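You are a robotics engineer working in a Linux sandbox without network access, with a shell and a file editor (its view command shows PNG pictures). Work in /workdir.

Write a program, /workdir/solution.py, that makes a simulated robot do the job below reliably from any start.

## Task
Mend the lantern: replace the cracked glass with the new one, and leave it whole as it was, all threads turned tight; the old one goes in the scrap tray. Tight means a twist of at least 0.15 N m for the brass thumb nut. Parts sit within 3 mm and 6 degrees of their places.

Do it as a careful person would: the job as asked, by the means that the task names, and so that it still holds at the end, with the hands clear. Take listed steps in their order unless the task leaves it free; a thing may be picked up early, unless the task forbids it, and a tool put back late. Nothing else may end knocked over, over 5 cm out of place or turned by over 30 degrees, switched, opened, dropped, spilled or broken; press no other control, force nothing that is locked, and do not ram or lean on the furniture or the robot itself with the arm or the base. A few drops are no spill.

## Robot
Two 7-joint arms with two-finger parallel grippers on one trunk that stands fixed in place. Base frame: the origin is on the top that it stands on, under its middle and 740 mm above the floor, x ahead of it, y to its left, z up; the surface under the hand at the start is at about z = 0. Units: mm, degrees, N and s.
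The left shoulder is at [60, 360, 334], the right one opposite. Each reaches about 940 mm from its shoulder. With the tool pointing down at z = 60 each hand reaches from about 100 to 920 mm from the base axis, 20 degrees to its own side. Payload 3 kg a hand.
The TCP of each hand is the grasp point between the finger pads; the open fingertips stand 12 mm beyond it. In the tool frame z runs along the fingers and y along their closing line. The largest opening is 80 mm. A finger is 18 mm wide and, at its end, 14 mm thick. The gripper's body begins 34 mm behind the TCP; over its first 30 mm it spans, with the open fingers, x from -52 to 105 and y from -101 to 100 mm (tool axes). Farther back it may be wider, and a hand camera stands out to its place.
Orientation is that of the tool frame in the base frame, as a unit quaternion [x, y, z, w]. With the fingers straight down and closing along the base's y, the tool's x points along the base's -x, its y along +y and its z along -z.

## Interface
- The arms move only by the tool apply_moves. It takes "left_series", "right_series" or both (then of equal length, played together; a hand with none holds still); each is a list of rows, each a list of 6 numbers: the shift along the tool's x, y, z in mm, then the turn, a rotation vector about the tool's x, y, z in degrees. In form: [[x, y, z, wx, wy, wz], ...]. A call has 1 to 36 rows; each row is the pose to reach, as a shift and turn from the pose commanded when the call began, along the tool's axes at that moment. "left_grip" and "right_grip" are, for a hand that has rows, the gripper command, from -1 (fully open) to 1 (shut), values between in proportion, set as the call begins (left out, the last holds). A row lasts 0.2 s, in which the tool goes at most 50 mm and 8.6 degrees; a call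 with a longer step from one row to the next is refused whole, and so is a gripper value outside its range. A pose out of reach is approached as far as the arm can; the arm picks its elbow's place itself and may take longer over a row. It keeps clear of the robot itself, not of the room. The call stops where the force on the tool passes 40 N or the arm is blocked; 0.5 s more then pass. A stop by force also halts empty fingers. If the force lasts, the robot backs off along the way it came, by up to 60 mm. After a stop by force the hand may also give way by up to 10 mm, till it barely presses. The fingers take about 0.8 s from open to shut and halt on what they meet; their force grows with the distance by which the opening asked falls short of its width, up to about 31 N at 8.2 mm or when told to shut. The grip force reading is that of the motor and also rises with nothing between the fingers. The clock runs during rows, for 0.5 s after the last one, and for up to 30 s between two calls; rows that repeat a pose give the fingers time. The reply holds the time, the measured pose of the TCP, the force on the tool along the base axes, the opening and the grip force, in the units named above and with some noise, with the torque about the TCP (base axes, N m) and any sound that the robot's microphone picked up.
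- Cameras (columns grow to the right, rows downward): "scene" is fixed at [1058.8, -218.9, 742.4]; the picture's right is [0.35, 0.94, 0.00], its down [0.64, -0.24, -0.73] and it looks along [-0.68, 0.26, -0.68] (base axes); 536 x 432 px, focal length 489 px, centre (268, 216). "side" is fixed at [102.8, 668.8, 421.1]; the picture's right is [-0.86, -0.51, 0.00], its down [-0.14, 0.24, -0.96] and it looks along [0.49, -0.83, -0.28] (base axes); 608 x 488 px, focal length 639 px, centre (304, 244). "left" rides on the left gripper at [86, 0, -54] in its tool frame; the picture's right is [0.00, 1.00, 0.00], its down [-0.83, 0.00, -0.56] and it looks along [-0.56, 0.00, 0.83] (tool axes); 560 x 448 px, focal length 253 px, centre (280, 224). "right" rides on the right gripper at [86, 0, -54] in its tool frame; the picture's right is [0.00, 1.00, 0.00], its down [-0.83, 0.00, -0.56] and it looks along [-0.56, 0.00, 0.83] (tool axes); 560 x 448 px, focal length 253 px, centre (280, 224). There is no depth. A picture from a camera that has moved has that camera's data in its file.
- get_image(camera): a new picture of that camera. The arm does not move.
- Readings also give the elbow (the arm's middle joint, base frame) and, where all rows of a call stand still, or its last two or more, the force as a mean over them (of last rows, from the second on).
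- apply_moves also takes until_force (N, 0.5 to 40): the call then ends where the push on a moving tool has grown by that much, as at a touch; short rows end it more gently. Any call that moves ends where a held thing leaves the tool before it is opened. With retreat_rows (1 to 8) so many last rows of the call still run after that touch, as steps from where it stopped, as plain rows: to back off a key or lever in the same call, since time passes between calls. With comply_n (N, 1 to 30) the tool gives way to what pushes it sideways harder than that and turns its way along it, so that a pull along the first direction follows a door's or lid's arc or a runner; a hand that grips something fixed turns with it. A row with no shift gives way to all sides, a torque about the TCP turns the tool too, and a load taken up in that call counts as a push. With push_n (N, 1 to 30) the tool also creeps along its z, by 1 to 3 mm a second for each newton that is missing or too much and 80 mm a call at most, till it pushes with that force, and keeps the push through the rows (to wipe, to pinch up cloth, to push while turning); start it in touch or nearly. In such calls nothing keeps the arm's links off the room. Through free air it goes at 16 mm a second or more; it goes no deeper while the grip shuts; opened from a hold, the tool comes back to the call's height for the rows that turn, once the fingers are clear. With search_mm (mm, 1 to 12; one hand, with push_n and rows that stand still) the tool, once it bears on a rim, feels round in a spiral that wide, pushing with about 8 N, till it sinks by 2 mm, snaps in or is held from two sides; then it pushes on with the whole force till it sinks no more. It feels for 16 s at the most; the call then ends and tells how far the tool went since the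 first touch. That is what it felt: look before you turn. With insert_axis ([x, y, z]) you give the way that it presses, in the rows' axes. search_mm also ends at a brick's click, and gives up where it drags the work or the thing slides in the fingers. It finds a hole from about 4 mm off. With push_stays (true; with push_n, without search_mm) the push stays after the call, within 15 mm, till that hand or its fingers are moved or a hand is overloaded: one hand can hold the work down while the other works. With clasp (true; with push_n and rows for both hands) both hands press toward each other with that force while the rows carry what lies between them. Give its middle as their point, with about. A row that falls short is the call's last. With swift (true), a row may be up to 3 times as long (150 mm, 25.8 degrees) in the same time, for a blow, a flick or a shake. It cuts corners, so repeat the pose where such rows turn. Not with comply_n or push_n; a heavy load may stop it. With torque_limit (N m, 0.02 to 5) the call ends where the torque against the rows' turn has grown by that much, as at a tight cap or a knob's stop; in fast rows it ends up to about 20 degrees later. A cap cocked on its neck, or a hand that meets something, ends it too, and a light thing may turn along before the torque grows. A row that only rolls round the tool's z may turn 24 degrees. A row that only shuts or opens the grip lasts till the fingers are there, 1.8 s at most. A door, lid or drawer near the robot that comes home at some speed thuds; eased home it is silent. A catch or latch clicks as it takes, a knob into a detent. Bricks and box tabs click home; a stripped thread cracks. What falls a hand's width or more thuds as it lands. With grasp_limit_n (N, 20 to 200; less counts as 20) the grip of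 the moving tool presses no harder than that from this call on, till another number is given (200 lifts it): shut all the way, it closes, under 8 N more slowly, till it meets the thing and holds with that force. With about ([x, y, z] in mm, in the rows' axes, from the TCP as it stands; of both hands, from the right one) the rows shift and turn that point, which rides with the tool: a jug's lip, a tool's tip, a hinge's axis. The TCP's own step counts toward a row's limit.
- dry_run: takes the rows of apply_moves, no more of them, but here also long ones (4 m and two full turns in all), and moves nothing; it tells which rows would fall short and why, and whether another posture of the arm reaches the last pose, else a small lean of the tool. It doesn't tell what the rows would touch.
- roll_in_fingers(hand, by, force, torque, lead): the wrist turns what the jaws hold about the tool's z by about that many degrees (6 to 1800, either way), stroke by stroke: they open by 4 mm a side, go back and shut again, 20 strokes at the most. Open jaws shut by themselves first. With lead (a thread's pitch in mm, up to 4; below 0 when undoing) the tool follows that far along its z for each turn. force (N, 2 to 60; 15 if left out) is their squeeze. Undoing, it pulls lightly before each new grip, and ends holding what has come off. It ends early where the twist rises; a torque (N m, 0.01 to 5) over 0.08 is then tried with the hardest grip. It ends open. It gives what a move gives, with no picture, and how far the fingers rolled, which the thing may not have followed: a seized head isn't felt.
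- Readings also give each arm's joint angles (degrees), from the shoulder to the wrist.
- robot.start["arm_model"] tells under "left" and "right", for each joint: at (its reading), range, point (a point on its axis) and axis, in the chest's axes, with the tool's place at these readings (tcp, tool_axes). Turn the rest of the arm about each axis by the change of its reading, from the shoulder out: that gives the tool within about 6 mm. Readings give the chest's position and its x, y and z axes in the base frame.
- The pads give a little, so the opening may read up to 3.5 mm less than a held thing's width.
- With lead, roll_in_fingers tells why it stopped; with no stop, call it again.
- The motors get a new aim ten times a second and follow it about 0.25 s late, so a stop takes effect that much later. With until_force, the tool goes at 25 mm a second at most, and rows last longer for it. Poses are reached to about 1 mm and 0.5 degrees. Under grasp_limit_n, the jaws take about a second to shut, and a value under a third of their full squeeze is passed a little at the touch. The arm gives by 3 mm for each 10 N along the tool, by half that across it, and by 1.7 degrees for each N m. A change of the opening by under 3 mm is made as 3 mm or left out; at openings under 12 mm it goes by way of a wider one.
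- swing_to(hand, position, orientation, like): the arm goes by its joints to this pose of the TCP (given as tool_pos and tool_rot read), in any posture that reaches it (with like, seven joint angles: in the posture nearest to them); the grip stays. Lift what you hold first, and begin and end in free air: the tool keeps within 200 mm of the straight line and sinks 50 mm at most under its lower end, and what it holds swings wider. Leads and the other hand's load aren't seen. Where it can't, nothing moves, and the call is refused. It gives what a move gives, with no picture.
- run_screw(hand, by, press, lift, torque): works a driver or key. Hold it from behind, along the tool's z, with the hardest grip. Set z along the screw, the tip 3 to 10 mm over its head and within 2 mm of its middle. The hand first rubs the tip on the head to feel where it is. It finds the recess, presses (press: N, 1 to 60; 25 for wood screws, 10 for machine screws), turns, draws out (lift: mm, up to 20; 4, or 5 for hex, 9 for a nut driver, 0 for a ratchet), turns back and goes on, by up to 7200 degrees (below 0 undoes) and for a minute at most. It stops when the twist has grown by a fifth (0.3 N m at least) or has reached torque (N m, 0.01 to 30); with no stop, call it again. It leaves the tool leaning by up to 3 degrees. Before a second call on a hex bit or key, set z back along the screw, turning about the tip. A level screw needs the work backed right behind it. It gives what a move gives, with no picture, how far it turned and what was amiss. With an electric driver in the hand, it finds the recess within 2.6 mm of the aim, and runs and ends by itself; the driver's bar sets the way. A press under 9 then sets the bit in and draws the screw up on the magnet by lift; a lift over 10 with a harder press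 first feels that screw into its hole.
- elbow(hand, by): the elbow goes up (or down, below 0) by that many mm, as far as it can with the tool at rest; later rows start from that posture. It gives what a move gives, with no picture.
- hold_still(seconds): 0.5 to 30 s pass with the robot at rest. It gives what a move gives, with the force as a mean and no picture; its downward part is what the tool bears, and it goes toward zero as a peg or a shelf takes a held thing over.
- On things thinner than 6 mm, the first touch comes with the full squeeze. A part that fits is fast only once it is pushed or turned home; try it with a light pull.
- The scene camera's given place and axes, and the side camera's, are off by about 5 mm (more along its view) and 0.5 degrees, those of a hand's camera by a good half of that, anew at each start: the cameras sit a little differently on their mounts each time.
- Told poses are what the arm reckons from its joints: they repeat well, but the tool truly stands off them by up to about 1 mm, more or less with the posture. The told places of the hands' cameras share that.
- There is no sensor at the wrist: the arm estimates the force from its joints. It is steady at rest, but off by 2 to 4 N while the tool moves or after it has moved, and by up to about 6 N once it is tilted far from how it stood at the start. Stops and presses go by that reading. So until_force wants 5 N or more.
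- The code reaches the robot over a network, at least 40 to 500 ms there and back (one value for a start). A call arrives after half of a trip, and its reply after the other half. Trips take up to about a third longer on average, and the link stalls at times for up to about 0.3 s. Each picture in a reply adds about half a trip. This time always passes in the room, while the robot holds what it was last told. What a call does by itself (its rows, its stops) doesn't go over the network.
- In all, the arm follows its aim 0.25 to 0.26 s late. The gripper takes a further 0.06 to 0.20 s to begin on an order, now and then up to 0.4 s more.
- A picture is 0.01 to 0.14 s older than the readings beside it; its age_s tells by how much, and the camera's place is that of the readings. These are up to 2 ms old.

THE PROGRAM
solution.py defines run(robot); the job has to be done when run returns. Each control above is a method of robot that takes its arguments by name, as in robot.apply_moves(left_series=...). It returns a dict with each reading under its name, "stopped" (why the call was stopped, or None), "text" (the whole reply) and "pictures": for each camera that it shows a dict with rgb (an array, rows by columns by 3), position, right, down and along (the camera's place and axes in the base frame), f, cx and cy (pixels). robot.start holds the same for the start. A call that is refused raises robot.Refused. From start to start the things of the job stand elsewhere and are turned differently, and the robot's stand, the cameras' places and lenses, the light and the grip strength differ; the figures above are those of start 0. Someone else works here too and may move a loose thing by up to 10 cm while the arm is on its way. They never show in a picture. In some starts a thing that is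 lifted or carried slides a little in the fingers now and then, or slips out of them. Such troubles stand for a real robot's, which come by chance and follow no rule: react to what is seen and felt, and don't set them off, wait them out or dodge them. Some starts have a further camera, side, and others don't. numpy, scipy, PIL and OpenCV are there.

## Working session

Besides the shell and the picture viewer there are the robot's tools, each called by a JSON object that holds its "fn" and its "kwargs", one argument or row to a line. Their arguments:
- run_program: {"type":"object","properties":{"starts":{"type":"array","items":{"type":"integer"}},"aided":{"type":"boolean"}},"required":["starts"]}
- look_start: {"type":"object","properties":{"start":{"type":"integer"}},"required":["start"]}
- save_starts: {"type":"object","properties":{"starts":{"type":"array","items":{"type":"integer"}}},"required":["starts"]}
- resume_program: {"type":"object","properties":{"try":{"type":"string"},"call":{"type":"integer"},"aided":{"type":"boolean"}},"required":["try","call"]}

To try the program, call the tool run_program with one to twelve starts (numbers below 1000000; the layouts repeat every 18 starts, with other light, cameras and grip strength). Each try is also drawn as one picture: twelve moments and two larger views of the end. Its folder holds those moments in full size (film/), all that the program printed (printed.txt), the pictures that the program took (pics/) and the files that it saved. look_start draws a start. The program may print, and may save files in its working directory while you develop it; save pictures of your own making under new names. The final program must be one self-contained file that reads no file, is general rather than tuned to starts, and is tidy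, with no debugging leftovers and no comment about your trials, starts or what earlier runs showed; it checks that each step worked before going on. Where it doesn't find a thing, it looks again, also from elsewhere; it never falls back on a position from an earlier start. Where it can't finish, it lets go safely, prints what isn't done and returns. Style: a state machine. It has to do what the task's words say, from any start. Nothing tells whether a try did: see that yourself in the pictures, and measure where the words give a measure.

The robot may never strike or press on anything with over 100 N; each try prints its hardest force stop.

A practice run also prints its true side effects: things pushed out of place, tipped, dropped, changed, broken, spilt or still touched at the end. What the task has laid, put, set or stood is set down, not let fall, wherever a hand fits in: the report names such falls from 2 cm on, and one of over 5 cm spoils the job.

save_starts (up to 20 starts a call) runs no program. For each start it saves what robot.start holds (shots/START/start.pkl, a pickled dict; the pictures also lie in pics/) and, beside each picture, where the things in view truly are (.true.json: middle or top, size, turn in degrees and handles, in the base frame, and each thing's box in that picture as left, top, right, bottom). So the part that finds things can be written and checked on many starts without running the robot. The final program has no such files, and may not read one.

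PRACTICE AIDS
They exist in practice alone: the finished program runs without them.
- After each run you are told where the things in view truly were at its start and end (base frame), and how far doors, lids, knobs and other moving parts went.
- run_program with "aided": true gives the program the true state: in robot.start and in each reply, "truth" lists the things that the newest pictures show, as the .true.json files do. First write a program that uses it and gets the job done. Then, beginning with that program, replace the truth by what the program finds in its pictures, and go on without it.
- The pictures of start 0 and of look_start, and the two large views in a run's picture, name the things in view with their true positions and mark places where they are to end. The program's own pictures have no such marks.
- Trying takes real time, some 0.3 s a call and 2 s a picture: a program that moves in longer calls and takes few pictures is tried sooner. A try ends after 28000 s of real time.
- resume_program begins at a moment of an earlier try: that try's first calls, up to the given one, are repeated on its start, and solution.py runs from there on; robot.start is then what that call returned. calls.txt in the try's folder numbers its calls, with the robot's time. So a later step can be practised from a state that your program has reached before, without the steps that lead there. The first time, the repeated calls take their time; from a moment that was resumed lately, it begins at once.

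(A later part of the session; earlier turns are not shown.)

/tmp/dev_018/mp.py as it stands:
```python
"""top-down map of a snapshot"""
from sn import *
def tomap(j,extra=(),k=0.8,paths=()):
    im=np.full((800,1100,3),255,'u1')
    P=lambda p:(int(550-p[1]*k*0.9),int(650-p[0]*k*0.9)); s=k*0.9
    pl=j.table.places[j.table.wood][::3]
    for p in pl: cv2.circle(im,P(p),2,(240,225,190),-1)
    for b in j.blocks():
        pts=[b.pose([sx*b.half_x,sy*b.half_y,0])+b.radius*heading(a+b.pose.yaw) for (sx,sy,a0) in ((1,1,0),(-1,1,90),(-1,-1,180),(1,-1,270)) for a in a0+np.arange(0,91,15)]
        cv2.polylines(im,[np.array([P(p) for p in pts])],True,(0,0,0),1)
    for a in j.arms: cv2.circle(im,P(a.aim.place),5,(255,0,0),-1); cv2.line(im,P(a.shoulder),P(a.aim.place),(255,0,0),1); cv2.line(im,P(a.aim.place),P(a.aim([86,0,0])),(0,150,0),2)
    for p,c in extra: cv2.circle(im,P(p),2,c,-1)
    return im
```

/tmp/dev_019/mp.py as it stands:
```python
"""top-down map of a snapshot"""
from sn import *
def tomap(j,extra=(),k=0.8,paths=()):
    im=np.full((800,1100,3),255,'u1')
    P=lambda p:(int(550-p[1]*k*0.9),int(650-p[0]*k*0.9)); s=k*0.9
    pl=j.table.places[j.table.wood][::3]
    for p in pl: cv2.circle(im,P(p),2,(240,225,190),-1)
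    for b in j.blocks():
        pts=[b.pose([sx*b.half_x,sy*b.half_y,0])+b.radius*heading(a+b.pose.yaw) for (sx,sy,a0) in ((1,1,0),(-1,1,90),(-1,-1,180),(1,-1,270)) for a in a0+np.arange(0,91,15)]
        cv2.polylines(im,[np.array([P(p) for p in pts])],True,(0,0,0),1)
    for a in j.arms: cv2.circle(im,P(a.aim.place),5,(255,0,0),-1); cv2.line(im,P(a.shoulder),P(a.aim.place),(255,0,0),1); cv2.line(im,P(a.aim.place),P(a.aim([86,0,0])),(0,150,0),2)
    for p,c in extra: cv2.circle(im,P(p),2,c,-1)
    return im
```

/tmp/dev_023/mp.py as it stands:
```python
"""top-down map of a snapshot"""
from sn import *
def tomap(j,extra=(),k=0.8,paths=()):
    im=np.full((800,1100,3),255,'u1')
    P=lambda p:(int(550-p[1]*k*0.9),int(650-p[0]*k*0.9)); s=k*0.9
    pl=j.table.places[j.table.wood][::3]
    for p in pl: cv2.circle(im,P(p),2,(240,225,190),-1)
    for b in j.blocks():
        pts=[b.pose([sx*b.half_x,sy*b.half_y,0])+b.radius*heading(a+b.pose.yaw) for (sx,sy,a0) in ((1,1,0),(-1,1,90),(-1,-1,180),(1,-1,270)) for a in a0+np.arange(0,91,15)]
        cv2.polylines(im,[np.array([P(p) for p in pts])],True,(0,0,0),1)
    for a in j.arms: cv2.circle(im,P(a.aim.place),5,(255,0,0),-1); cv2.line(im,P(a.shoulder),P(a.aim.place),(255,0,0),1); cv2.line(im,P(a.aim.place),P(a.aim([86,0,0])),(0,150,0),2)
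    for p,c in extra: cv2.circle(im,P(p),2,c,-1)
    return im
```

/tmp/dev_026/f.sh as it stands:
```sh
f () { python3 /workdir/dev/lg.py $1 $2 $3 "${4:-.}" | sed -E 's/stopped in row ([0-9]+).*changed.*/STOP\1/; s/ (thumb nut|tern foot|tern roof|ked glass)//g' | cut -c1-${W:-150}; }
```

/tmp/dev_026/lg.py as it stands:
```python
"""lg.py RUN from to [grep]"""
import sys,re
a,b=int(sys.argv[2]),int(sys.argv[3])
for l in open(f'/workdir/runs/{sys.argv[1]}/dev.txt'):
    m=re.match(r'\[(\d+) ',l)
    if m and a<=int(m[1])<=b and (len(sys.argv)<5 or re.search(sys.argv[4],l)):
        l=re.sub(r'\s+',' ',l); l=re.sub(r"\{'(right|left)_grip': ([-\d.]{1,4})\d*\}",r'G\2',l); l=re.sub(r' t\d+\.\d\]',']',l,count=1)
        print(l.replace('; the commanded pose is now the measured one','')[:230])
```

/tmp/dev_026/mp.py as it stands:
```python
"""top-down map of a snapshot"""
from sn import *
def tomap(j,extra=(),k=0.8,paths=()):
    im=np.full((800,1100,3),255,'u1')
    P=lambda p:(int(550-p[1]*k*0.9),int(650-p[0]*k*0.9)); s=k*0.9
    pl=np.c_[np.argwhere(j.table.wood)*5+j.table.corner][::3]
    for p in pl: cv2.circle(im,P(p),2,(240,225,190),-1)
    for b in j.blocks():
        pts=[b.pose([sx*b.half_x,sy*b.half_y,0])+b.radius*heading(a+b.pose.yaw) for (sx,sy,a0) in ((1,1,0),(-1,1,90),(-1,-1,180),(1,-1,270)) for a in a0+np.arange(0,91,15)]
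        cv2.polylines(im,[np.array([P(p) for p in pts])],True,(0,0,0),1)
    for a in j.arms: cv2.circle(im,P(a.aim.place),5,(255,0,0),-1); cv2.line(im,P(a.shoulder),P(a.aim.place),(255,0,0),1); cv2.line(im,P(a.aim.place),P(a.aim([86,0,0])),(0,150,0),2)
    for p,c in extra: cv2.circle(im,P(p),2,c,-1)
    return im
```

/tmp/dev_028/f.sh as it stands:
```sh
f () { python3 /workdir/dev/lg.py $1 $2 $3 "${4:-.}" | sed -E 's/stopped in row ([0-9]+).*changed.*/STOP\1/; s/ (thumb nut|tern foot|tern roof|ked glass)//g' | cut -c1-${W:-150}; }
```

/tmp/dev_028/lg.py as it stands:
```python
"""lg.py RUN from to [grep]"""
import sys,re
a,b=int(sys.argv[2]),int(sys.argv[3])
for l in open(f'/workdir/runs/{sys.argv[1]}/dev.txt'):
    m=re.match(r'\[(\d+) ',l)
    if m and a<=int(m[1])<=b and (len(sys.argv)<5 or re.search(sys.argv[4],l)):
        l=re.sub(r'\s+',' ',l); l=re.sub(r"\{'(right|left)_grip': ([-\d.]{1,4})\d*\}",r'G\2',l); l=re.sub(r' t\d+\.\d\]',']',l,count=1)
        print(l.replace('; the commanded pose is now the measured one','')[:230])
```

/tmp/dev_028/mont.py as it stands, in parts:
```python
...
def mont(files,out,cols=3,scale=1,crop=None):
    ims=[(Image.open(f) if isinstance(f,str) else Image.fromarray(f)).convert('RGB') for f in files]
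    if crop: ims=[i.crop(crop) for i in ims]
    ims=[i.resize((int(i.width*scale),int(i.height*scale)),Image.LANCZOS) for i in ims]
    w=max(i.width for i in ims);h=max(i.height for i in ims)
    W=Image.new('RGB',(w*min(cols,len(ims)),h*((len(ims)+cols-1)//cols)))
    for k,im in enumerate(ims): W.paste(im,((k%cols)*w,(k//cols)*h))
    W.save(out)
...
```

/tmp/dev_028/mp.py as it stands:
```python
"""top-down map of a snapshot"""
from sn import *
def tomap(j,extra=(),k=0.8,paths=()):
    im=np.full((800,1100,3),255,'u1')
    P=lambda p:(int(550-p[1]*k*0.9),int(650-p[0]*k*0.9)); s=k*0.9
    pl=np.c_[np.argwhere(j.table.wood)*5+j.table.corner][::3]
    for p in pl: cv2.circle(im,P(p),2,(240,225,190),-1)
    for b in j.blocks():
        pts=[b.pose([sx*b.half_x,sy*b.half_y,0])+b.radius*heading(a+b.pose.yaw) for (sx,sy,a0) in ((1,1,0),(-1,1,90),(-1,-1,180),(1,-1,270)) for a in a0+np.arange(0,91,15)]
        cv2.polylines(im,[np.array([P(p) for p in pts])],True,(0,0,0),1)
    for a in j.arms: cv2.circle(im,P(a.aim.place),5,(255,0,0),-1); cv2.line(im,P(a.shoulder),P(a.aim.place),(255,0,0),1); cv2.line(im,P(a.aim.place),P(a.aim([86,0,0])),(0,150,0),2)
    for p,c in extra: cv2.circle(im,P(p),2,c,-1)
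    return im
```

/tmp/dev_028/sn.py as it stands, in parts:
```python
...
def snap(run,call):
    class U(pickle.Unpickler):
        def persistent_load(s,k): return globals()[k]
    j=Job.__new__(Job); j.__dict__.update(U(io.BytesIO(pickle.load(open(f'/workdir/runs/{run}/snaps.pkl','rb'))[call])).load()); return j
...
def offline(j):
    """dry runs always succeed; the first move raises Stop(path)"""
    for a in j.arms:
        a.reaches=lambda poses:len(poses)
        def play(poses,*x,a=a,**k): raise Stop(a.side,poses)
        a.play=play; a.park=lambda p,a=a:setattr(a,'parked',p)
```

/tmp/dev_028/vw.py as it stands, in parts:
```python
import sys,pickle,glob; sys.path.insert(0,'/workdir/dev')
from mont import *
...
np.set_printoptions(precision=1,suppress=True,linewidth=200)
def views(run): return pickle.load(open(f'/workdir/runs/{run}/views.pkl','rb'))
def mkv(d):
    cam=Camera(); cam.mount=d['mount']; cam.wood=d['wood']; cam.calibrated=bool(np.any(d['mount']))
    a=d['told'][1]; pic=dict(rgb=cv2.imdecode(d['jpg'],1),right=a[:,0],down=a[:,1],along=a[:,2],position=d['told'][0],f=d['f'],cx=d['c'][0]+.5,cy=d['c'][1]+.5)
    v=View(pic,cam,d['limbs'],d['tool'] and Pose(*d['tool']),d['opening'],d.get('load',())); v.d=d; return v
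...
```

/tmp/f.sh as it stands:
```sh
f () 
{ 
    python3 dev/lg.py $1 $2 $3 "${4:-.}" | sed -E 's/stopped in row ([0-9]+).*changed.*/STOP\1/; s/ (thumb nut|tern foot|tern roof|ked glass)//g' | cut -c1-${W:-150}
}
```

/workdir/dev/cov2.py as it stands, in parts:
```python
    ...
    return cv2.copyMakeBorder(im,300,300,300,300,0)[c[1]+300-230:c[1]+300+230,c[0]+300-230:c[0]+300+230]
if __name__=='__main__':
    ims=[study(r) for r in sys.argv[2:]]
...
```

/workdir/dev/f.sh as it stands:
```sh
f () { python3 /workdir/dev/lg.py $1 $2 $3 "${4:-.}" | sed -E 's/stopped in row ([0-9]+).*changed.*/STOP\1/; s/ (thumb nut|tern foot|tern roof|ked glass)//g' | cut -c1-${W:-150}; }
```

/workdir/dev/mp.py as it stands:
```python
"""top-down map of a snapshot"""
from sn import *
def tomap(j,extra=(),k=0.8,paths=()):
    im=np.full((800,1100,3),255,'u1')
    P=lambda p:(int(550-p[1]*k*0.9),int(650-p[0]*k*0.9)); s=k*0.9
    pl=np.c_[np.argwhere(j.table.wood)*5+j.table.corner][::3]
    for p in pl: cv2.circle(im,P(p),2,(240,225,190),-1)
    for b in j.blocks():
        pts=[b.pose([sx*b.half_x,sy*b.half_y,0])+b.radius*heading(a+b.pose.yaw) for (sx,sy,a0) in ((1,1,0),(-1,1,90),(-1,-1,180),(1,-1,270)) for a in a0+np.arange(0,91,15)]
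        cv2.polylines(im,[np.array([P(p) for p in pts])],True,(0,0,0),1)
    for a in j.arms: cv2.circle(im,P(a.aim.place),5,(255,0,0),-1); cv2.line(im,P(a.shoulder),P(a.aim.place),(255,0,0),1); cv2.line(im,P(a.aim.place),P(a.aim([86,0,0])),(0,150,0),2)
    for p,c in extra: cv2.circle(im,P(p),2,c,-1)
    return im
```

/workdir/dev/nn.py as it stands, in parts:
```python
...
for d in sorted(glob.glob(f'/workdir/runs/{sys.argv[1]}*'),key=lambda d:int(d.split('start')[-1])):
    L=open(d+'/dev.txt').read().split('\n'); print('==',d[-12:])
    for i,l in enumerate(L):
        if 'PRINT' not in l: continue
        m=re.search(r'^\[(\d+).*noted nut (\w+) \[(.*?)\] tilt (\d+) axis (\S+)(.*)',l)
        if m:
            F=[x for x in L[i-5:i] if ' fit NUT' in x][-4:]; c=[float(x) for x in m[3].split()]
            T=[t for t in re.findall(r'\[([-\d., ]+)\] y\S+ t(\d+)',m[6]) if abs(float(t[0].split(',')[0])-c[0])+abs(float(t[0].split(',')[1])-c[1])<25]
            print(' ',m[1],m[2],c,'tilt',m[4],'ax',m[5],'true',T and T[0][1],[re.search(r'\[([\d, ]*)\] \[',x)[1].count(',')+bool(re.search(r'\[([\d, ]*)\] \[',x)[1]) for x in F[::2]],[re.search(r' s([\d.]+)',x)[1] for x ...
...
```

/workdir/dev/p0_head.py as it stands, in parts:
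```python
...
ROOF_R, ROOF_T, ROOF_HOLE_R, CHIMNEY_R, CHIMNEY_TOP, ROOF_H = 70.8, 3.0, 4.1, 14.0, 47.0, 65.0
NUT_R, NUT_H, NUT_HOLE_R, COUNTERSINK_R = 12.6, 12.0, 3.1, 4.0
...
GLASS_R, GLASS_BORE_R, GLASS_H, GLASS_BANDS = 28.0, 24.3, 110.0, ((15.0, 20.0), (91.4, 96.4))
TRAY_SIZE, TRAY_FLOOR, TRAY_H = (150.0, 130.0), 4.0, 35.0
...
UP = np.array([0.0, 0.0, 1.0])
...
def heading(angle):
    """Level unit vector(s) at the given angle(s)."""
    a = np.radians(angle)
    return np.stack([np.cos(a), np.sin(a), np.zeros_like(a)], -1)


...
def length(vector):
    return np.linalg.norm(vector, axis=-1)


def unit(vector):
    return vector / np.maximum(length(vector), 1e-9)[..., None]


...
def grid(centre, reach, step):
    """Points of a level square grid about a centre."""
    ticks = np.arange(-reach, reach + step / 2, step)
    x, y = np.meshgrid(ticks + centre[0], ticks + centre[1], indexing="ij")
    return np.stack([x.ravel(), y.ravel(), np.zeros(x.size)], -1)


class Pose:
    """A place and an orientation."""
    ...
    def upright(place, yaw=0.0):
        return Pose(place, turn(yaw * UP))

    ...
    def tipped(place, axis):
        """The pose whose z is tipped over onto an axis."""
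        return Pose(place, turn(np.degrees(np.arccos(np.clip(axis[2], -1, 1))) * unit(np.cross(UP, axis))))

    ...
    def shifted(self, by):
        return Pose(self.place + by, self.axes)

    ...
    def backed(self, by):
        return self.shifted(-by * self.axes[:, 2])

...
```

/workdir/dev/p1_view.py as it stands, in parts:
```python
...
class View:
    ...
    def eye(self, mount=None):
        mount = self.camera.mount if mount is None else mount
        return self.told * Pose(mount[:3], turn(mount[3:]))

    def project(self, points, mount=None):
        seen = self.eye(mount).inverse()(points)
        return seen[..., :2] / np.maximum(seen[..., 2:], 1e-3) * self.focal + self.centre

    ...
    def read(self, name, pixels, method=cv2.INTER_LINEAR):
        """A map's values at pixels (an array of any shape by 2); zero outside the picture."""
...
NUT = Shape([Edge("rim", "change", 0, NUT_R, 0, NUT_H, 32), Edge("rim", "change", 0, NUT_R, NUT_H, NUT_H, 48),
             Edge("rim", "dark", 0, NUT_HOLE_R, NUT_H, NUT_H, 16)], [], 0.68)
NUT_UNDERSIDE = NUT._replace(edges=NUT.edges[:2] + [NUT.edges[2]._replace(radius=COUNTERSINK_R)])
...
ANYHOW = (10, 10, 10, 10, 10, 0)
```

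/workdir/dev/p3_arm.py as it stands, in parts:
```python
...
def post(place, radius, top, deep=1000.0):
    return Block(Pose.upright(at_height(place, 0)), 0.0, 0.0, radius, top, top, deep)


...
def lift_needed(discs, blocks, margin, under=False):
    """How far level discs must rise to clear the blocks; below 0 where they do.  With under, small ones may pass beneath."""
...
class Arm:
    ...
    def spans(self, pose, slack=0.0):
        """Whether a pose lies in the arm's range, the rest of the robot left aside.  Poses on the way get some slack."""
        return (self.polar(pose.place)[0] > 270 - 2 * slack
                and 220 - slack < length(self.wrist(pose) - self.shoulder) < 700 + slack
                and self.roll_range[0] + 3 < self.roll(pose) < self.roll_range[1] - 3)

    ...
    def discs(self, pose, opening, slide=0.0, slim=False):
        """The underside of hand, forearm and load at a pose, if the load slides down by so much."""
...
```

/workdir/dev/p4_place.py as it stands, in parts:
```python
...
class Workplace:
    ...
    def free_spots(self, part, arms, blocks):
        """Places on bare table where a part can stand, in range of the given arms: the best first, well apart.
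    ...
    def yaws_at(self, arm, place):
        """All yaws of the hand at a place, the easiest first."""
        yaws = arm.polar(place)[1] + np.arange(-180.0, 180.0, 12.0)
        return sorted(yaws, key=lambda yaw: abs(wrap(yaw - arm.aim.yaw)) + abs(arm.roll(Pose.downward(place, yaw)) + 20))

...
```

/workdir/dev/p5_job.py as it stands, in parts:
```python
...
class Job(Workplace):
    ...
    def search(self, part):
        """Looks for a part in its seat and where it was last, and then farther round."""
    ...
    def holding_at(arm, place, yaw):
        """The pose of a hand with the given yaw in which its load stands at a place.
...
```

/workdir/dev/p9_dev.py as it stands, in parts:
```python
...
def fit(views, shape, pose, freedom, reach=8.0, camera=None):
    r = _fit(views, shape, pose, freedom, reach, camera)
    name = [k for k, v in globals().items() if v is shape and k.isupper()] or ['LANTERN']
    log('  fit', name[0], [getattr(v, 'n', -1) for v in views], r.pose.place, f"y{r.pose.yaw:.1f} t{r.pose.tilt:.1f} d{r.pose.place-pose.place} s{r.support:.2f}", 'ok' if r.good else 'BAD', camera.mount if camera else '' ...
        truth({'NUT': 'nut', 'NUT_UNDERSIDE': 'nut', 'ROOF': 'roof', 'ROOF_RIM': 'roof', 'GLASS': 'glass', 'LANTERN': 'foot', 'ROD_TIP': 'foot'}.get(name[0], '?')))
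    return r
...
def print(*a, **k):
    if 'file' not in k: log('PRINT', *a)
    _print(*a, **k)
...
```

```bash
cd /workdir; cat > dev/faces.py <<'E'
import sys,re,os; sys.path.insert(0,'/workdir/dev')
from vw import *
def cases(pat):
    out=[]
    for d in sorted(glob.glob(f'/workdir/runs/{pat}*')):
        if not os.path.exists(d+'/views.pkl'): continue
        L=open(d+'/dev.txt').read().split('\n'); V=None
        for i,l in enumerate(L):
            m=re.search(r'^\[(\d+).*noted nut (\w+) \[(.*?)\] tilt (\d+) axis (\S+)(.*)',l)
            if not m: continue
            V=V or views(d.split('/')[-1]); c=np.array([float(x) for x in m[3].split()]); side=40<int(m[4])<140
            F=[x for x in L[i-5:i] if ' fit NUT' in x][-4:]
            ns=sorted({int(n) for x in F for n in re.findall(r'\d+',re.search(r'fit \w+ \[([\d, ]*)\] \[',x)[1])})
            T=[t for t in re.findall(r'\[([-\d., ]+)\] y\S+ t(\d+)',m[6]) if abs(float(t[0].split(',')[0])-c[0])+abs(float(t[0].split(',')[1])-c[1])<25]
            out.append(dict(run=d[-12:].split('/')[-1],call=int(m[1]),c=c,side=side,ax=heading(float(m[5])) if side else UP,views=[mkv(V[n]) for n in ns],true=int(T[0][1]) if T else None))
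    return out
def face_pose(v,c,ax):
    ax=ax*np.sign((v.eye().place-c)@ax); p=Pose.tipped(c,ax).backed(6)
    return max((fit([v],s,p,ANYHOW) for s in (NUT,NUT_UNDERSIDE)),key=lambda r:r.support).pose
if __name__=='__main__':
    rows=[]
    for k in cases(sys.argv[1]):
        for v in k['views'][:2]:
            p=face_pose(v,k['c'],k['ax']); g=grid((0,0),8,0.2)+NUT_H*UP; px=v.project(p(g)).reshape(81,81,2).astype('f4')
            im=cv2.remap(v.rgb,px,None,cv2.INTER_CUBIC).clip(0,255).astype('u1'); im=cv2.resize(im,(130,130))
            cv2.putText(im,f"{k['run'][-1]}:{k['call']} {k['true']}",(2,12),0,.4,(255,255,255),1); rows.append(im)
    mont(rows,'/tmp/o.png',12)
E
python3 dev/faces.py 029
```

```text
(no output)
```

View /tmp/o.png

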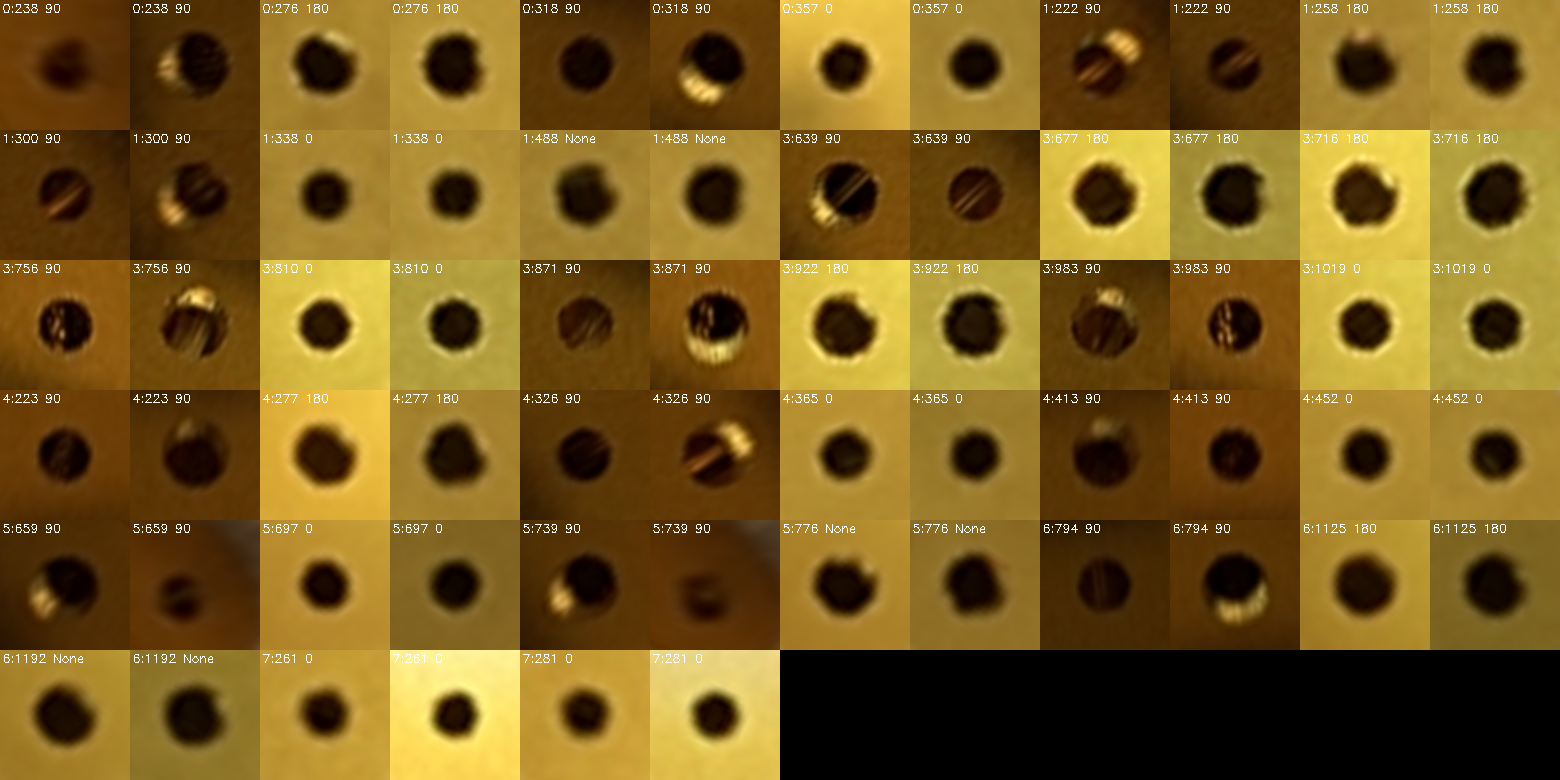

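```bash
cd /workdir; cat > /tmp/a.py <<'E'
import sys; sys.path.insert(0,'/workdir/dev')
from faces import *
np.set_printoptions(precision=2)
def radius(v,p):
    g=grid((0,0),7,0.25); r=length(g); b=-v.read('dark',v.project(p(g+NUT_H*UP)))
    face=np.median(b[(r>5)&(r<7)]); dev=abs(b-face)/max(face-np.percentile(b[r<3],20),1)
    return np.sqrt((dev[r<5]>0.5).mean())*5, np.sqrt((dev[r<5].clip(0,1)).mean())*5
for k in cases('029')+cases('028')+cases('026'):
    R=np.array([radius(v,face_pose(v,k['c'],k['ax'])) for v in k['views'] if abs(unit(v.eye().place-k['c'])@k['ax'])>0.45])
    if len(R): print(k['run'],k['call'],k['true'],R[:,0],R[:,1],[int(length(v.eye().place-k['c'])) for v in k['views']])
E
python3 /tmp/a.py
```

```text
029_start0 238 90 [3.17 3.59] [3.31 3.63] [246, 129]
029_start0 276 180 [3.47 3.65 3.47] [3.53 3.71 3.52] [210, 210, 210]
029_start0 318 90 [3.22 3.68] [3.29 3.7 ] [129, 130]
029_start0 357 0 [2.99 2.99 3.02] [3.15 3.08 3.1 ] [209, 209, 209]
029_start1 222 90 [3.4  2.85] [3.53 2.96] [127, 128]
029_start1 258 180 [3.4  3.51 3.44] [3.49 3.58 3.53] [211, 211, 211]
029_start1 300 90 [2.84 3.69] [2.99 3.68] [128, 127]
029_start1 338 0 [2.98 2.98 2.91] [3.09 3.07 3.03] [209, 210, 210]
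029_start1 488 None [3.55 3.62 3.46] [3.59 3.71 3.54] [216, 215, 214]
029_start3 639 90 [3.45 3.1 ] [3.45 3.18] [124, 124]
029_start3 677 180 [3.71 3.8  3.72] [3.72 3.81 3.75] [206, 206, 206]
029_start3 716 180 [3.73 3.79 3.74] [3.75 3.8  3.79] [206, 206, 207]
029_start3 756 90 [3.08 3.5 ] [3.12 3.53] [124, 124]
029_start3 810 0 [3.04 3.1  3.01] [3.08 3.12 3.11] [205, 205, 205]
029_start3 871 90 [3.05 3.34] [3.09 3.34] [124, 125]
029_start3 922 180 [3.65 3.82 3.62] [3.68 3.83 3.65] [205, 206, 205]
029_start3 983 90 [3.67 2.83] [3.66 3.01] [124, 124]
029_start3 1019 0 [3.04 3.09 3.02] [3.1  3.11 3.12] [208, 208, 208]
029_start4 223 90 [3.16 3.53] [3.17 3.62] [124, 124]
029_start4 277 180 [3.58 3.6  3.6 ] [3.63 3.65 3.65] [208, 208, 207]
029_start4 326 90 [3.18 3.38] [3.24 3.48] [124, 124]
029_start4 365 0 [3.   2.96 3.  ] [3.07 3.07 3.07] [207, 207, 206]
029_start4 413 90 [3.35 3.18] [3.48 3.23] [125, 124]
029_start4 452 0 [2.94 2.99 2.95] [3.03 3.06 3.05] [208, 208, 208]
029_start5 659 90 [3.51 2.73] [3.58 3.16] [125, 241]
029_start5 697 0 [2.89 2.94 2.97] [2.98 3.03 3.12] [207, 207, 207]
029_start5 739 90 [3.51 3.08] [3.58 3.47] [124, 241]
029_start5 776 None [3.47 3.49 3.63] [3.54 3.59 3.68] [207, 207, 206]
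029_start6 794 90 [3.23 3.7 ] [3.18 3.72] [114, 115]
029_start6 1125 180 [3.64 3.64 3.55] [3.69 3.71 3.61] [199, 199, 198]
029_start6 1192 None [3.53 3.56 3.62] [3.59 3.64 3.67] [201, 201, 200]
029_start7 261 0 [2.82 2.71 2.94] [2.96 2.84 3.03] [254, 207, 207]
029_start7 281 0 [2.84 2.79 2.93] [3.   2.89 3.03] [255, 207, 207]
028_start140 226 0 [3.01 3.04 3.01] [3.1  3.1  3.11] [208, 209, 209]
028_start142 177 0 [3.11 3.08 3.04] [3.13 3.13 3.11] [206, 206, 206]
028_start142 763 0 [3.1  3.12 3.11] [3.15 3.16 3.19] [207, 207, 207]
028_start142 799 0 [3.   3.17 3.14] [3.06 3.21 3.24] [207, 207, 206]
028_start142 1195 0 [3.06 3.14 3.15] [3.13 3.19 3.19] [205, 205, 206]
028_start143 208 0 [3.21 3.21 3.23] [3.21 3.27 3.28] [207, 207, 207]
028_start144 252 None [3.64 3.67 3.77] [3.69 3.7  3.78] [206, 206, 207]
028_start144 598 180 [3.77 3.81 3.68] [3.79 3.82 3.72] [204, 204, 205]
028_start144 643 180 [3.77 3.72 3.67] [3.8  3.75 3.69] [207, 207, 206]
028_start144 673 180 [3.68 3.71 3.74] [3.7  3.74 3.74] [210, 210, 209]
028_start144 807 180 [3.64 3.82 3.66] [3.69 3.82 3.69] [207, 206, 207]
028_start144 848 180 [3.64 3.83 3.71] [3.67 3.84 3.73] [204, 203, 204]
028_start144 890 180 [3.81 3.85 3.7 ] [3.84 3.84 3.73] [206, 205, 206]
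028_start144 935 180 [3.66 3.8  3.81] [3.72 3.8  3.82] [205, 205, 204]
028_start144 977 180 [3.81 3.66 3.74] [3.82 3.69 3.75] [214, 213, 212]
028_start144 1000 180 [3.76 3.72 3.71] [3.81 3.75 3.73] [206, 206, 207]
028_start144 1063 180 [3.68 3.75 3.71] [3.73 3.78 3.73] [209, 210, 209]
028_start144 1086 180 [3.68 3.81 3.54] [3.71 3.84 3.59] [211, 212, 214]
026_start115 415 0 [2.97 2.92 2.93] [3.09 3.06 3.05] [207, 206, 207]
026_start115 710 0 [2.78 2.8  2.91] [3.03 3.02 3.14] [295, 278, 300]
026_start60 701 0 [2.86 2.75 2.67] [3.04 2.96 2.9 ] [212, 211, 210]
026_start64 499 0 [2.78 2.76 2.76] [2.97 2.94 2.99] [200, 200, 200]
026_start66 877 0 [2.91 2.98 2.93] [3.01 3.08 3.03] [211, 210, 211]
026_start79 238 0 [3.11 3.09 3.16] [3.18 3.13 3.2 ] [205, 204, 204]
```

```bash
cd /workdir; . dev/f.sh; W=170 f 029_start2 165 179 | grep -v "fit "; W=170 f 029_start3 162 640 | grep -v "fit " | awk '/dry r/{n++; if(n<4||n%60==0)print; next} {print}' | head -50
```

```text
[165] STATE UNSCREW nut dry 8 real 279 cpu 6 
[165] PRINT LIE flat 
[165] STATE PICK_UP nut dry 8 real 279 cpu 6 
[167] r 23 G-0.1 [666.4 -1.3 85.9] y-243.1 tilt24.1 F[2.9, 0.9, 0.3] Tz0.24 w43.5 g0.0 
[168] r 2 [667.3 -0.3 85.9] y-242.6 tilt23.8 F[1.2, 0.7, 0.7] Tz0.18 w43.5 g0.1 
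[169] r 2 [667.4 -0.5 85.9] y-243.0 tilt24.6 F[0.9, -0.4, 0.4] Tz0.15 w43.5 g0.1 
[170] r 2 [666.5 -0.7 86.5] y-243.1 tilt23.8 F[2.0, -0.4, 0.9] Tz0.13 w43.5 g0.1 
[171] r 16 {'until_force': 7.0} [652.5 26.4 17.6] y-243.0 tilt24.0 F[2.2, 0.0, -0.2] Tz0.16 w43.5 g0.0 
[172] r 2 [653.7 27. 17.5] y-242.9 tilt23.8 F[2.2, 0.9, -0.1] Tz0.1 w43.5 g0.1 
[173] r 2 [653.5 26.3 17.5] y-242.7 tilt23.8 F[2.1, -0.2, -0.4] Tz0.07 w43.5 g0.1 
[174] r 2 [653.5 26.3 17.3] y-242.7 tilt24.1 F[1.5, 0.2, -0.6] Tz0.1 w43.5 g0.1 
[175] r 1 G1.0 [653.5 26.3 17.3] y-242.7 tilt24.1 F[1.5, 0.1, -0.6] Tz0.09 w23.8 g41.1 
[176] r 5 {'until_force': 12.0} [653.1 26.6 33.9] y-242.7 tilt24.1 F[1.5, -0.2, -0.7] Tz0.16 w23.8 g41.2 
[177] STATE PUT_ASIDE nut dry 9 real 293 cpu 7 
[177] PRINT PUT_ASIDE: the right arm finds no way 
[179] r 3 {'until_force': 15.0} [653.5 26.4 43.4] y-242.7 tilt24.1 F[1.0, 0.8, -1.5] Tz0.05 w23.8 g40.8 
[179] STATE PUT_ASIDE nut dry 10 real 299 cpu 9 
[179] PRINT PUT_ASIDE: the right arm finds no way 
[162] STATE UNSCREW nut dry 8 real 293 cpu 6 
[162] PRINT LIE flat 
[162] STATE PICK_UP nut dry 8 real 293 cpu 6 
[164] r 12 G-0.1 [692.8 -26.4 86.1] y-82.8 tilt23.8 F[-0.7, 1.1, -0.8] Tz0.19 w44.0 g0.1 
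[165] r 2 [693.5 -26.4 86.1] y-82.3 tilt24.0 F[0.2, 0.1, -0.3] Tz0.15 w44.0 g0.1 
[166] r 16 {'until_force': 7.0} [697.5 -57.1 17.4] y-82.3 tilt24.2 F[0.2, -0.8, -1.0] Tz0.16 w44.0 g0.0 
[167] r 2 [698. -55.8 17.6] y-82.3 tilt23.8 F[0.6, -0.5, -1.2] Tz0.18 w44.0 g0.1 
[168] r 2 [697.7 -57.1 17.8] y-82.7 tilt24.0 F[0.0, -0.4, -0.6] Tz0.17 w44.0 g0.0 
[169] r 2 [696.8 -56.1 17.9] y-82.7 tilt24.1 F[-0.5, 1.5, -0.3] Tz0.11 w44.0 g0.0 
[170] r 1 G1.0 [696.9 -56.2 17.4] y-82.7 tilt24.2 F[-0.7, 0.1, 0.2] Tz0.16 w22.4 g43.7 
[171] r 5 {'until_force': 12.0} [696.7 -56.7 33.5] y-82.7 tilt24.2 F[-0.5, -0.1, -1.3] Tz0.03 w22.4 g44.0 
[172] STATE PUT_ASIDE nut dry 9 real 306 cpu 7 
[173] dry r 35/36 at [323. 209. 73.] y143 roll-78 to [323. 209. 73.] y143 the other arm 
[175] r 36 [480. 130.6 148.4] y65.8 tilt25.4 F[0.6, -0.6, -2.3] Tz0.12 w22.4 g44.0 
[176] r 24 [370.5 175.2 42.6] y-228.6 tilt46.8 F[-3.6, -0.4, -1.3] Tz0.12 w22.4 g43.9 
[178] r 2 [370.5 175.1 42.5] y-228.6 tilt46.8 F[-3.5, -0.4, -1.3] Tz0.11 w22.4 g43.9 
[179] r 5 {'until_force': 7.0} [370.9 174.9 27.1] y-228.6 tilt46.8 F[-1.9, -0.1, -0.6] Tz0.18 w22.4 g43.6 
[180] r 14 {'until_force': 6.0} [370.4 175.1 17. ] y-228.6 tilt46.8 F[-2.6, -0.8, 0.6] Tz0.32 w22.4 g43.9 STOP12
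[181] r 1 G-0.0 [370.4 175.1 17. ] y-228.6 tilt46.8 F[-2.3, -0.9, 0.5] Tz0.34 w43.2 g0.0 
[182] r 6 [343.1 206.2 55.5] y-228.6 tilt46.8 F[-2.5, 0.3, -0.6] Tz0.11 w43.2 g0.1 
[182] STATE SEARCH nut dry 11 real 338 cpu 9 
[183] dry r 1/31 at [343. 206. 138.] y131 roll-68 to [313. 67. 450.] y59 the other arm 
[184] dry r 1/31 at [343. 206. 138.] y131 roll-68 to [313. 67. 450.] y59 the other arm 
[241] dry r 1/26 at [343. 206. 138.] y131 roll-68 to [374. 171. 400.] y84 the other arm 
[301] dry r 1/29 at [343. 206. 138.] y131 roll-68 to [465. 92. 450.] y139 the other arm 
[360] guesses nut [] [] [533.0, -108.0, 137.0] y136.0 t0 | [374.0, 171.0, 12.0] y-138.0 t90 
[361] dry r 1/29 at [343. 206. 138.] y131 roll-68 to [146. 205. 450.] y81 the other arm 
[421] dry r 1/36 at [343. 206. 138.] y131 roll-68 to [163. 323. 400.] y56 the other arm 
[481] dry r 1/33 at [343. 206. 138.] y131 roll-68 to [163. 323. 400.] y26 the other arm 
[540] r 9 [247.6 15.6 63. ] y-228.6 tilt46.8 F[-2.2, 0.1, 0.2] Tz0.16 w43.2 g0.0 
[541] l 2 [336.4 689.7 399.8] y50.2 tilt0.2 F[0.5, 0.1, -0.2] Tz-0.29 w79.9 g0.1 
[542] l 0 [531.2 192.4 700.2] y-19.5 tilt0.3 F[2.6, -0.1, 1.8] Tz-0.07 w79.9 g0.0 
[545] dry r 17/30 at [188. 221. 260.] y92 roll-15 to [146. 205. 450.] y81 the other arm 
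[568] r 27 G-1.0 [130.5 107.5 420.2] y81.1 tilt0.2 F[0.3, 0.0, -0.4] Tz0.03 w79.9 g0.2 
[595] r 10 G-1.0 [-33.9 227.5 419.7] y26.1 tilt0.4 F[-0.5, 0.2, -0.3] Tz0.2 w79.9 g0.1 
[611] dry r 7/31 at [-29. 234. 420.] y82 roll16 to [250. 241. 450.] y136 the other arm 
[623] r 17 G-1.0 [323. 172.3 419.6] y-223.7 tilt0.1 F[-0.8, -0.3, 0.5] Tz0.08 w79.9 g0.1 
[624] guesses nut [31, 32, 33] ['[374.1 170.8 13. ] t86 s0.79'] [533.0, -108.0, 137.0] y136.0 t0 | [374.0, 171.0, 12.0] y-138.0 t90 
[626] r 14 G-1.0 [373.9 171.1 145.2] y-230.7 tilt0.3 F[-0.6, -0.6, 0.1] Tz0.12 w79.9 g0.1 
[629] r 12 G-1.0 [374.1 171.1 145.2] y59.3 tilt0.2 F[-0.4, -1.6, 0.2] Tz0.13 w79.9 g0.0 
[632] r 12 G-1.0 [374. 170.9 145.6] y-10.8 tilt0.1 F[-1.5, -1.3, -1.4] Tz0.09 w79.9 g0.0 
[633] guesses nut [34, 35, 36] ['[373.6 170.7 12.8] t89 s0.99'] [533.0, -108.0, 137.0] y136.0 t0 | [374.0, 171.0, 12.0] y-138.0 t90 
[633] guesses nut [34, 35, 36] ['[374.4 172.1 6. ] t0 s0.80'] [533.0, -108.0, 137.0] y136.0 t0 | [374.0, 171.0, 12.0] y-138.0 t90 
[635] r 25 G-1.0 [373.3 170.7 48.2] y-227.6 tilt0.2 F[-0.9, -1.0, 0.1] Tz0.17 w79.9 g0.1 
[638] r 30 G-1.0 [373.8 170.8 48.1] y-47.2 tilt0.1 F[-0.8, -0.3, -0.6] Tz0.19 w79.9 g0.1 
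[639] PRINT LIE side 
[639] PRINT noted nut ASTRAY [373.6 170.7 12.8] tilt 91 axis -47 [533.0, -108.0, 137.0] y136.0 t0 | [374.0, 171.0, 12.0] y-138.0 t90 
[639] STATE PICK_UP nut dry 449 real 671 cpu 21 
```

```bash
cd /workdir; . dev/f.sh; W=200 f 029_start7 228 242 | grep -v "fit ";echo;  W=250 f 029_start7 281 416 | grep -v "fit " | awk '/dry r/{n++; if(n<4||n%20==0)print; next} {print}' | head -50
```

```text
[228] STATE PUT_ASIDE nut dry 66 real 298 cpu 5 
[230] r 36 [224. 31.3 238.4] y53.6 tilt0.7 F[1.7, -0.5, -1.7] Tz0.0 w22.5 g41.0 
[231] r 22 [200.8 -41.2 38.9] y6.0 tilt0.2 F[1.4, 1.2, -0.8] Tz0.07 w22.5 g41.2 
[233] r 2 [200.5 -41.1 37.9] y6.0 tilt0.7 F[1.2, 0.1, -0.8] Tz0.15 w22.5 g40.8 
[234] r 5 {'until_force': 7.0} [201. -41.5 24.6] y6.0 tilt0.7 F[1.1, -1.2, -0.3] Tz0.17 w22.5 g40.6 
[235] r 15 {'until_force': 6.0} [200.7 -41.8 14.5] y6.0 tilt0.7 F[1.8, -0.2, -0.2] Tz0.17 w22.5 g40.9 STOP11
[236] r 1 G-0.0 [200.6 -41.9 14.4] y6.0 tilt0.7 F[0.9, -0.3, 0.2] Tz0.13 w43.5 g0.2 
[237] r 6 [199.8 -42.1 71.3] y6.0 tilt0.7 F[1.6, -0.3, -0.6] Tz-0.08 w43.5 g0.0 
[238] STATE UNSCREW nut dry 67 real 330 cpu 7 
[238] PRINT LIE flat 
[238] STATE PICK_UP nut dry 67 real 330 cpu 7 
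[239] l 2 [543.1 229.8 700.1] y-15.1 tilt0.2 F[-0.7, 0.7, 1.0] Tz0.24 w80.0 g0.1 
[240] l 0 [336.2 689.1 400.1] y49.8 tilt0.0 F[1.7, 1.9, -0.4] Tz0.24 w80.0 g0.0 
[240] PRINT PICK_UP: the right arm finds no way 
[241] r 1 G-0.3 [199.9 -42. 71.2] y6.0 tilt0.7 F[0.9, -1.0, -1.0] Tz-0.07 w53.5 g0.0 

[281] guesses nut [44, 45, 46] ['[200.5 -42.4 10.8] t20 s0.91'] [200.0, -42.0, 6.0] y-63.0 t0 | [212.0, 279.0, 137.0] y-134.0 t0 
[281] guesses nut [44, 45, 46] ['[200.6 -42. 6. ] t0 s0.90'] [200.0, -42.0, 6.0] y-63.0 t0 | [212.0, 279.0, 137.0] y-134.0 t0 
[281] PRINT noted nut TABLE [199.6 -41.8 6. ] tilt 0 axis 0 [200.0, -42.0, 6.0] y-63.0 t0 | [212.0, 279.0, 137.0] y-134.0 t0 
[281] STATE UNSCREW nut dry 81 real 381 cpu 10 
[282] dry r 12/21 at [215. 246. 212.] y9 roll66 to [211. 279. 212.] y81 the other arm 
[283] dry r 12/26 at [153. 165. 212.] y13 roll67 to [211. 279. 212.] y81 the other arm 
[284] dry r 18/28 at [208. 209. 212.] y9 roll66 to [211. 279. 212.] y81 the other arm 
[301] dry r 17/28 at [230. 267. 212.] y17 roll58 to [211. 279. 212.] y81 the other arm 
[321] dry r 12/26 at [153. 165. 212.] y13 roll67 to [211. 279. 212.] y71 the other arm 
[341] dry r 17/28 at [230. 267. 212.] y17 roll58 to [211. 279. 212.] y61 the other arm 
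[361] dry r 12/26 at [153. 165. 212.] y17 roll63 to [211. 279. 212.] y81 the other arm 
[381] dry r 16/28 at [235. 260. 212.] y23 roll51 to [211. 279. 212.] y61 the other arm 
[401] dry r 12/26 at [153. 165. 212.] y19 roll61 to [211. 279. 212.] y81 the other arm 
[402] l 2 [336.4 689.2 399.8] y49.8 tilt0.1 F[2.0, 1.0, 0.7] Tz0.2 w80.0 g0.0 
[403] l 0 [501.3 124.3 700.6] y-28.0 tilt0.2 F[0.2, 1.1, 0.9] Tz0.18 w80.0 g0.0 
[405] r 16 G0.05 [211.5 278.9 212.9] y10.9 tilt0.1 F[0.8, -1.0, -0.2] Tz-0.01 w38.2 g0.0 
[407] r 11 [211.3 279.6 196.7] y41.5 tilt0.4 F[1.0, -0.3, -0.5] Tz0.21 w38.2 g0.0 ['right hand out of reach, approached as far as the arm can: row 5 (row 5: the arm would meet the other arm; short by 2.0 mm and 4.0 degrees)'] 
[407] PRINT UNSCREW: the right arm did not get there: out of reach 
[408] r 1 G-0.2 [211.4 279.5 196.7] y41.5 tilt0.4 F[1.0, -0.3, -0.5] Tz0.22 w48.3 g0.1 
[411] r 9 {'until_force': 15.0} [246.6 260.3 206.6] y41.5 tilt0.4 F[0.1, 0.7, -0.2] Tz0.11 w48.3 g0.1 
[411] STATE UNSCREW nut dry 204 real 443 cpu 13 
[413] r 7 G0.05 [211.8 279.3 211.7] y10.4 tilt0.3 F[1.9, 0.1, -0.7] Tz-0.07 w38.2 g0.1 
[415] r 11 [212.3 280.3 194.8] y43.5 tilt0.1 F[1.1, -0.6, -0.7] Tz0.04 w38.2 g0.0 ['right hand out of reach, approached as far as the arm can: row 6 (row 6: the arm would meet the other arm; short by 5.0 mm and 9.0 degrees)'] 
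[415] PRINT UNSCREW: the right arm did not get there: out of reach 
[416] r 1 G-0.2 [212.3 280.3 194.8] y43.5 tilt0.1 F[1.1, -0.5, -0.7] Tz0.06 w48.3 g0.1 
```

```bash
cd /workdir; cat > /tmp/a.py <<'E'
import sys,time; sys.path.insert(0,'/workdir/dev')
from mp import *
j=snap('029_start2',177); offline(j); arm=j.main; part=arm.load
blocks=j.blocks()+[post(j.tray.place,55.0,TRAY_FLOOR+GLASS_H)]
fr=j.free_spots(j.roof,[arm],blocks)[:1]
spots=j.free_spots(part,[arm],blocks+[post(s,ROOF_R+10,5.0) for s in fr]); print(fr,len(spots))
for place in spots:
    facing=j.holding_at(arm,place,0.0).shifted(-place); poses=[Pose.upright(place,y)*facing for y in j.yaws_at(arm,place)]
    sp=[p for p in poses if arm.spans(p) and arm.spans(p.backed(80),15.)]
    cl=[[p for p in sp if lift_needed(np.r_[arm.discs(p,44,slim=s),arm.discs(p.backed(80),44,slim=s)],blocks,m)<0] for m,s in((20,False),(10,False),(10,True))]
    print(place,round(180-facing.tilt),len(sp),[len(c) for c in cl])
cv2.imwrite('/tmp/o.png',tomap(j,[(s,(0,0,255)) for s in spots]))
E
python3 /tmp/a.py
```

```text
[array([ 544.1, -333.5,    0. ])] 40
[580.1  26.5   0. ] 47 17 [0, 0, 0]
[340.1  26.5   0. ] 47 26 [0, 0, 0]
[520.1  86.5   0. ] 47 17 [0, 1, 1]
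[556.1  62.5   0. ] 47 17 [0, 1, 1]
[460.1 110.5   0. ] 47 19 [0, 0, 0]
[ 496.1 -141.5    0. ] 47 26 [0, 0, 0]
[616.1   2.5   0. ] 47 15 [0, 0, 0]
[340.1 -21.5   0. ] 47 26 [0, 0, 0]
[580.1 -21.5   0. ] 47 19 [0, 0, 0]
[304.1  50.5   0. ] 47 26 [0, 0, 0]
[496.1 134.5   0. ] 47 15 [0, 0, 0]
[484.1  62.5   0. ] 47 19 [0, 0, 0]
[364.1 -57.5   0. ] 47 26 [0, 0, 0]
[460.1 158.5   0. ] 47 17 [0, 1, 1]
[424.1  74.5   0. ] 47 23 [0, 0, 0]
[268.1  74.5   0. ] 47 26 [0, 0, 0]
[376.1  50.5   0. ] 47 26 [0, 0, 0]
[604.1  62.5   0. ] 47 15 [0, 0, 1]
[556.1 110.5   0. ] 47 15 [0, 1, 1]
[424.1 194.5   0. ] 47 15 [0, 0, 0]
[652.1 -33.5   0. ] 47 15 [0, 1, 1]
[304.1   2.5   0. ] 47 26 [0, 0, 0]
[256.1 122.5   0. ] 47 26 [0, 2, 3]
[ 532.1 -117.5    0. ] 47 26 [0, 0, 0]
[424.1 134.5   0. ] 47 19 [0, 0, 0]
[388.1 218.5   0. ] 47 15 [0, 1, 1]
[652.1  26.5   0. ] 47 13 [0, 0, 0]
[220.1  98.5   0. ] 47 26 [0, 1, 1]
[ 520.1 -213.5    0. ] 47 26 [0, 0, 0]
[268.1 170.5   0. ] 47 23 [4, 7, 7]
[328.1 218.5   0. ] 47 17 [3, 4, 5]
[496.1 182.5   0. ] 47 14 [0, 1, 1]
[268.1  26.5   0. ] 47 26 [0, 0, 0]
[532.1 158.5   0. ] 47 13 [0, 0, 0]
[304.1  98.5   0. ] 47 26 [0, 0, 0]
[364.1 254.5   0. ] 47 15 [1, 1, 3]
[340.1  74.5   0. ] 47 26 [0, 0, 0]
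[460.1 218.5   0. ] 47 13 [0, 0, 0]
[424.1 242.5   0. ] 47 13 [0, 0, 0]
[700.1 -45.5   0. ] 47 13 [0, 0, 0]
```

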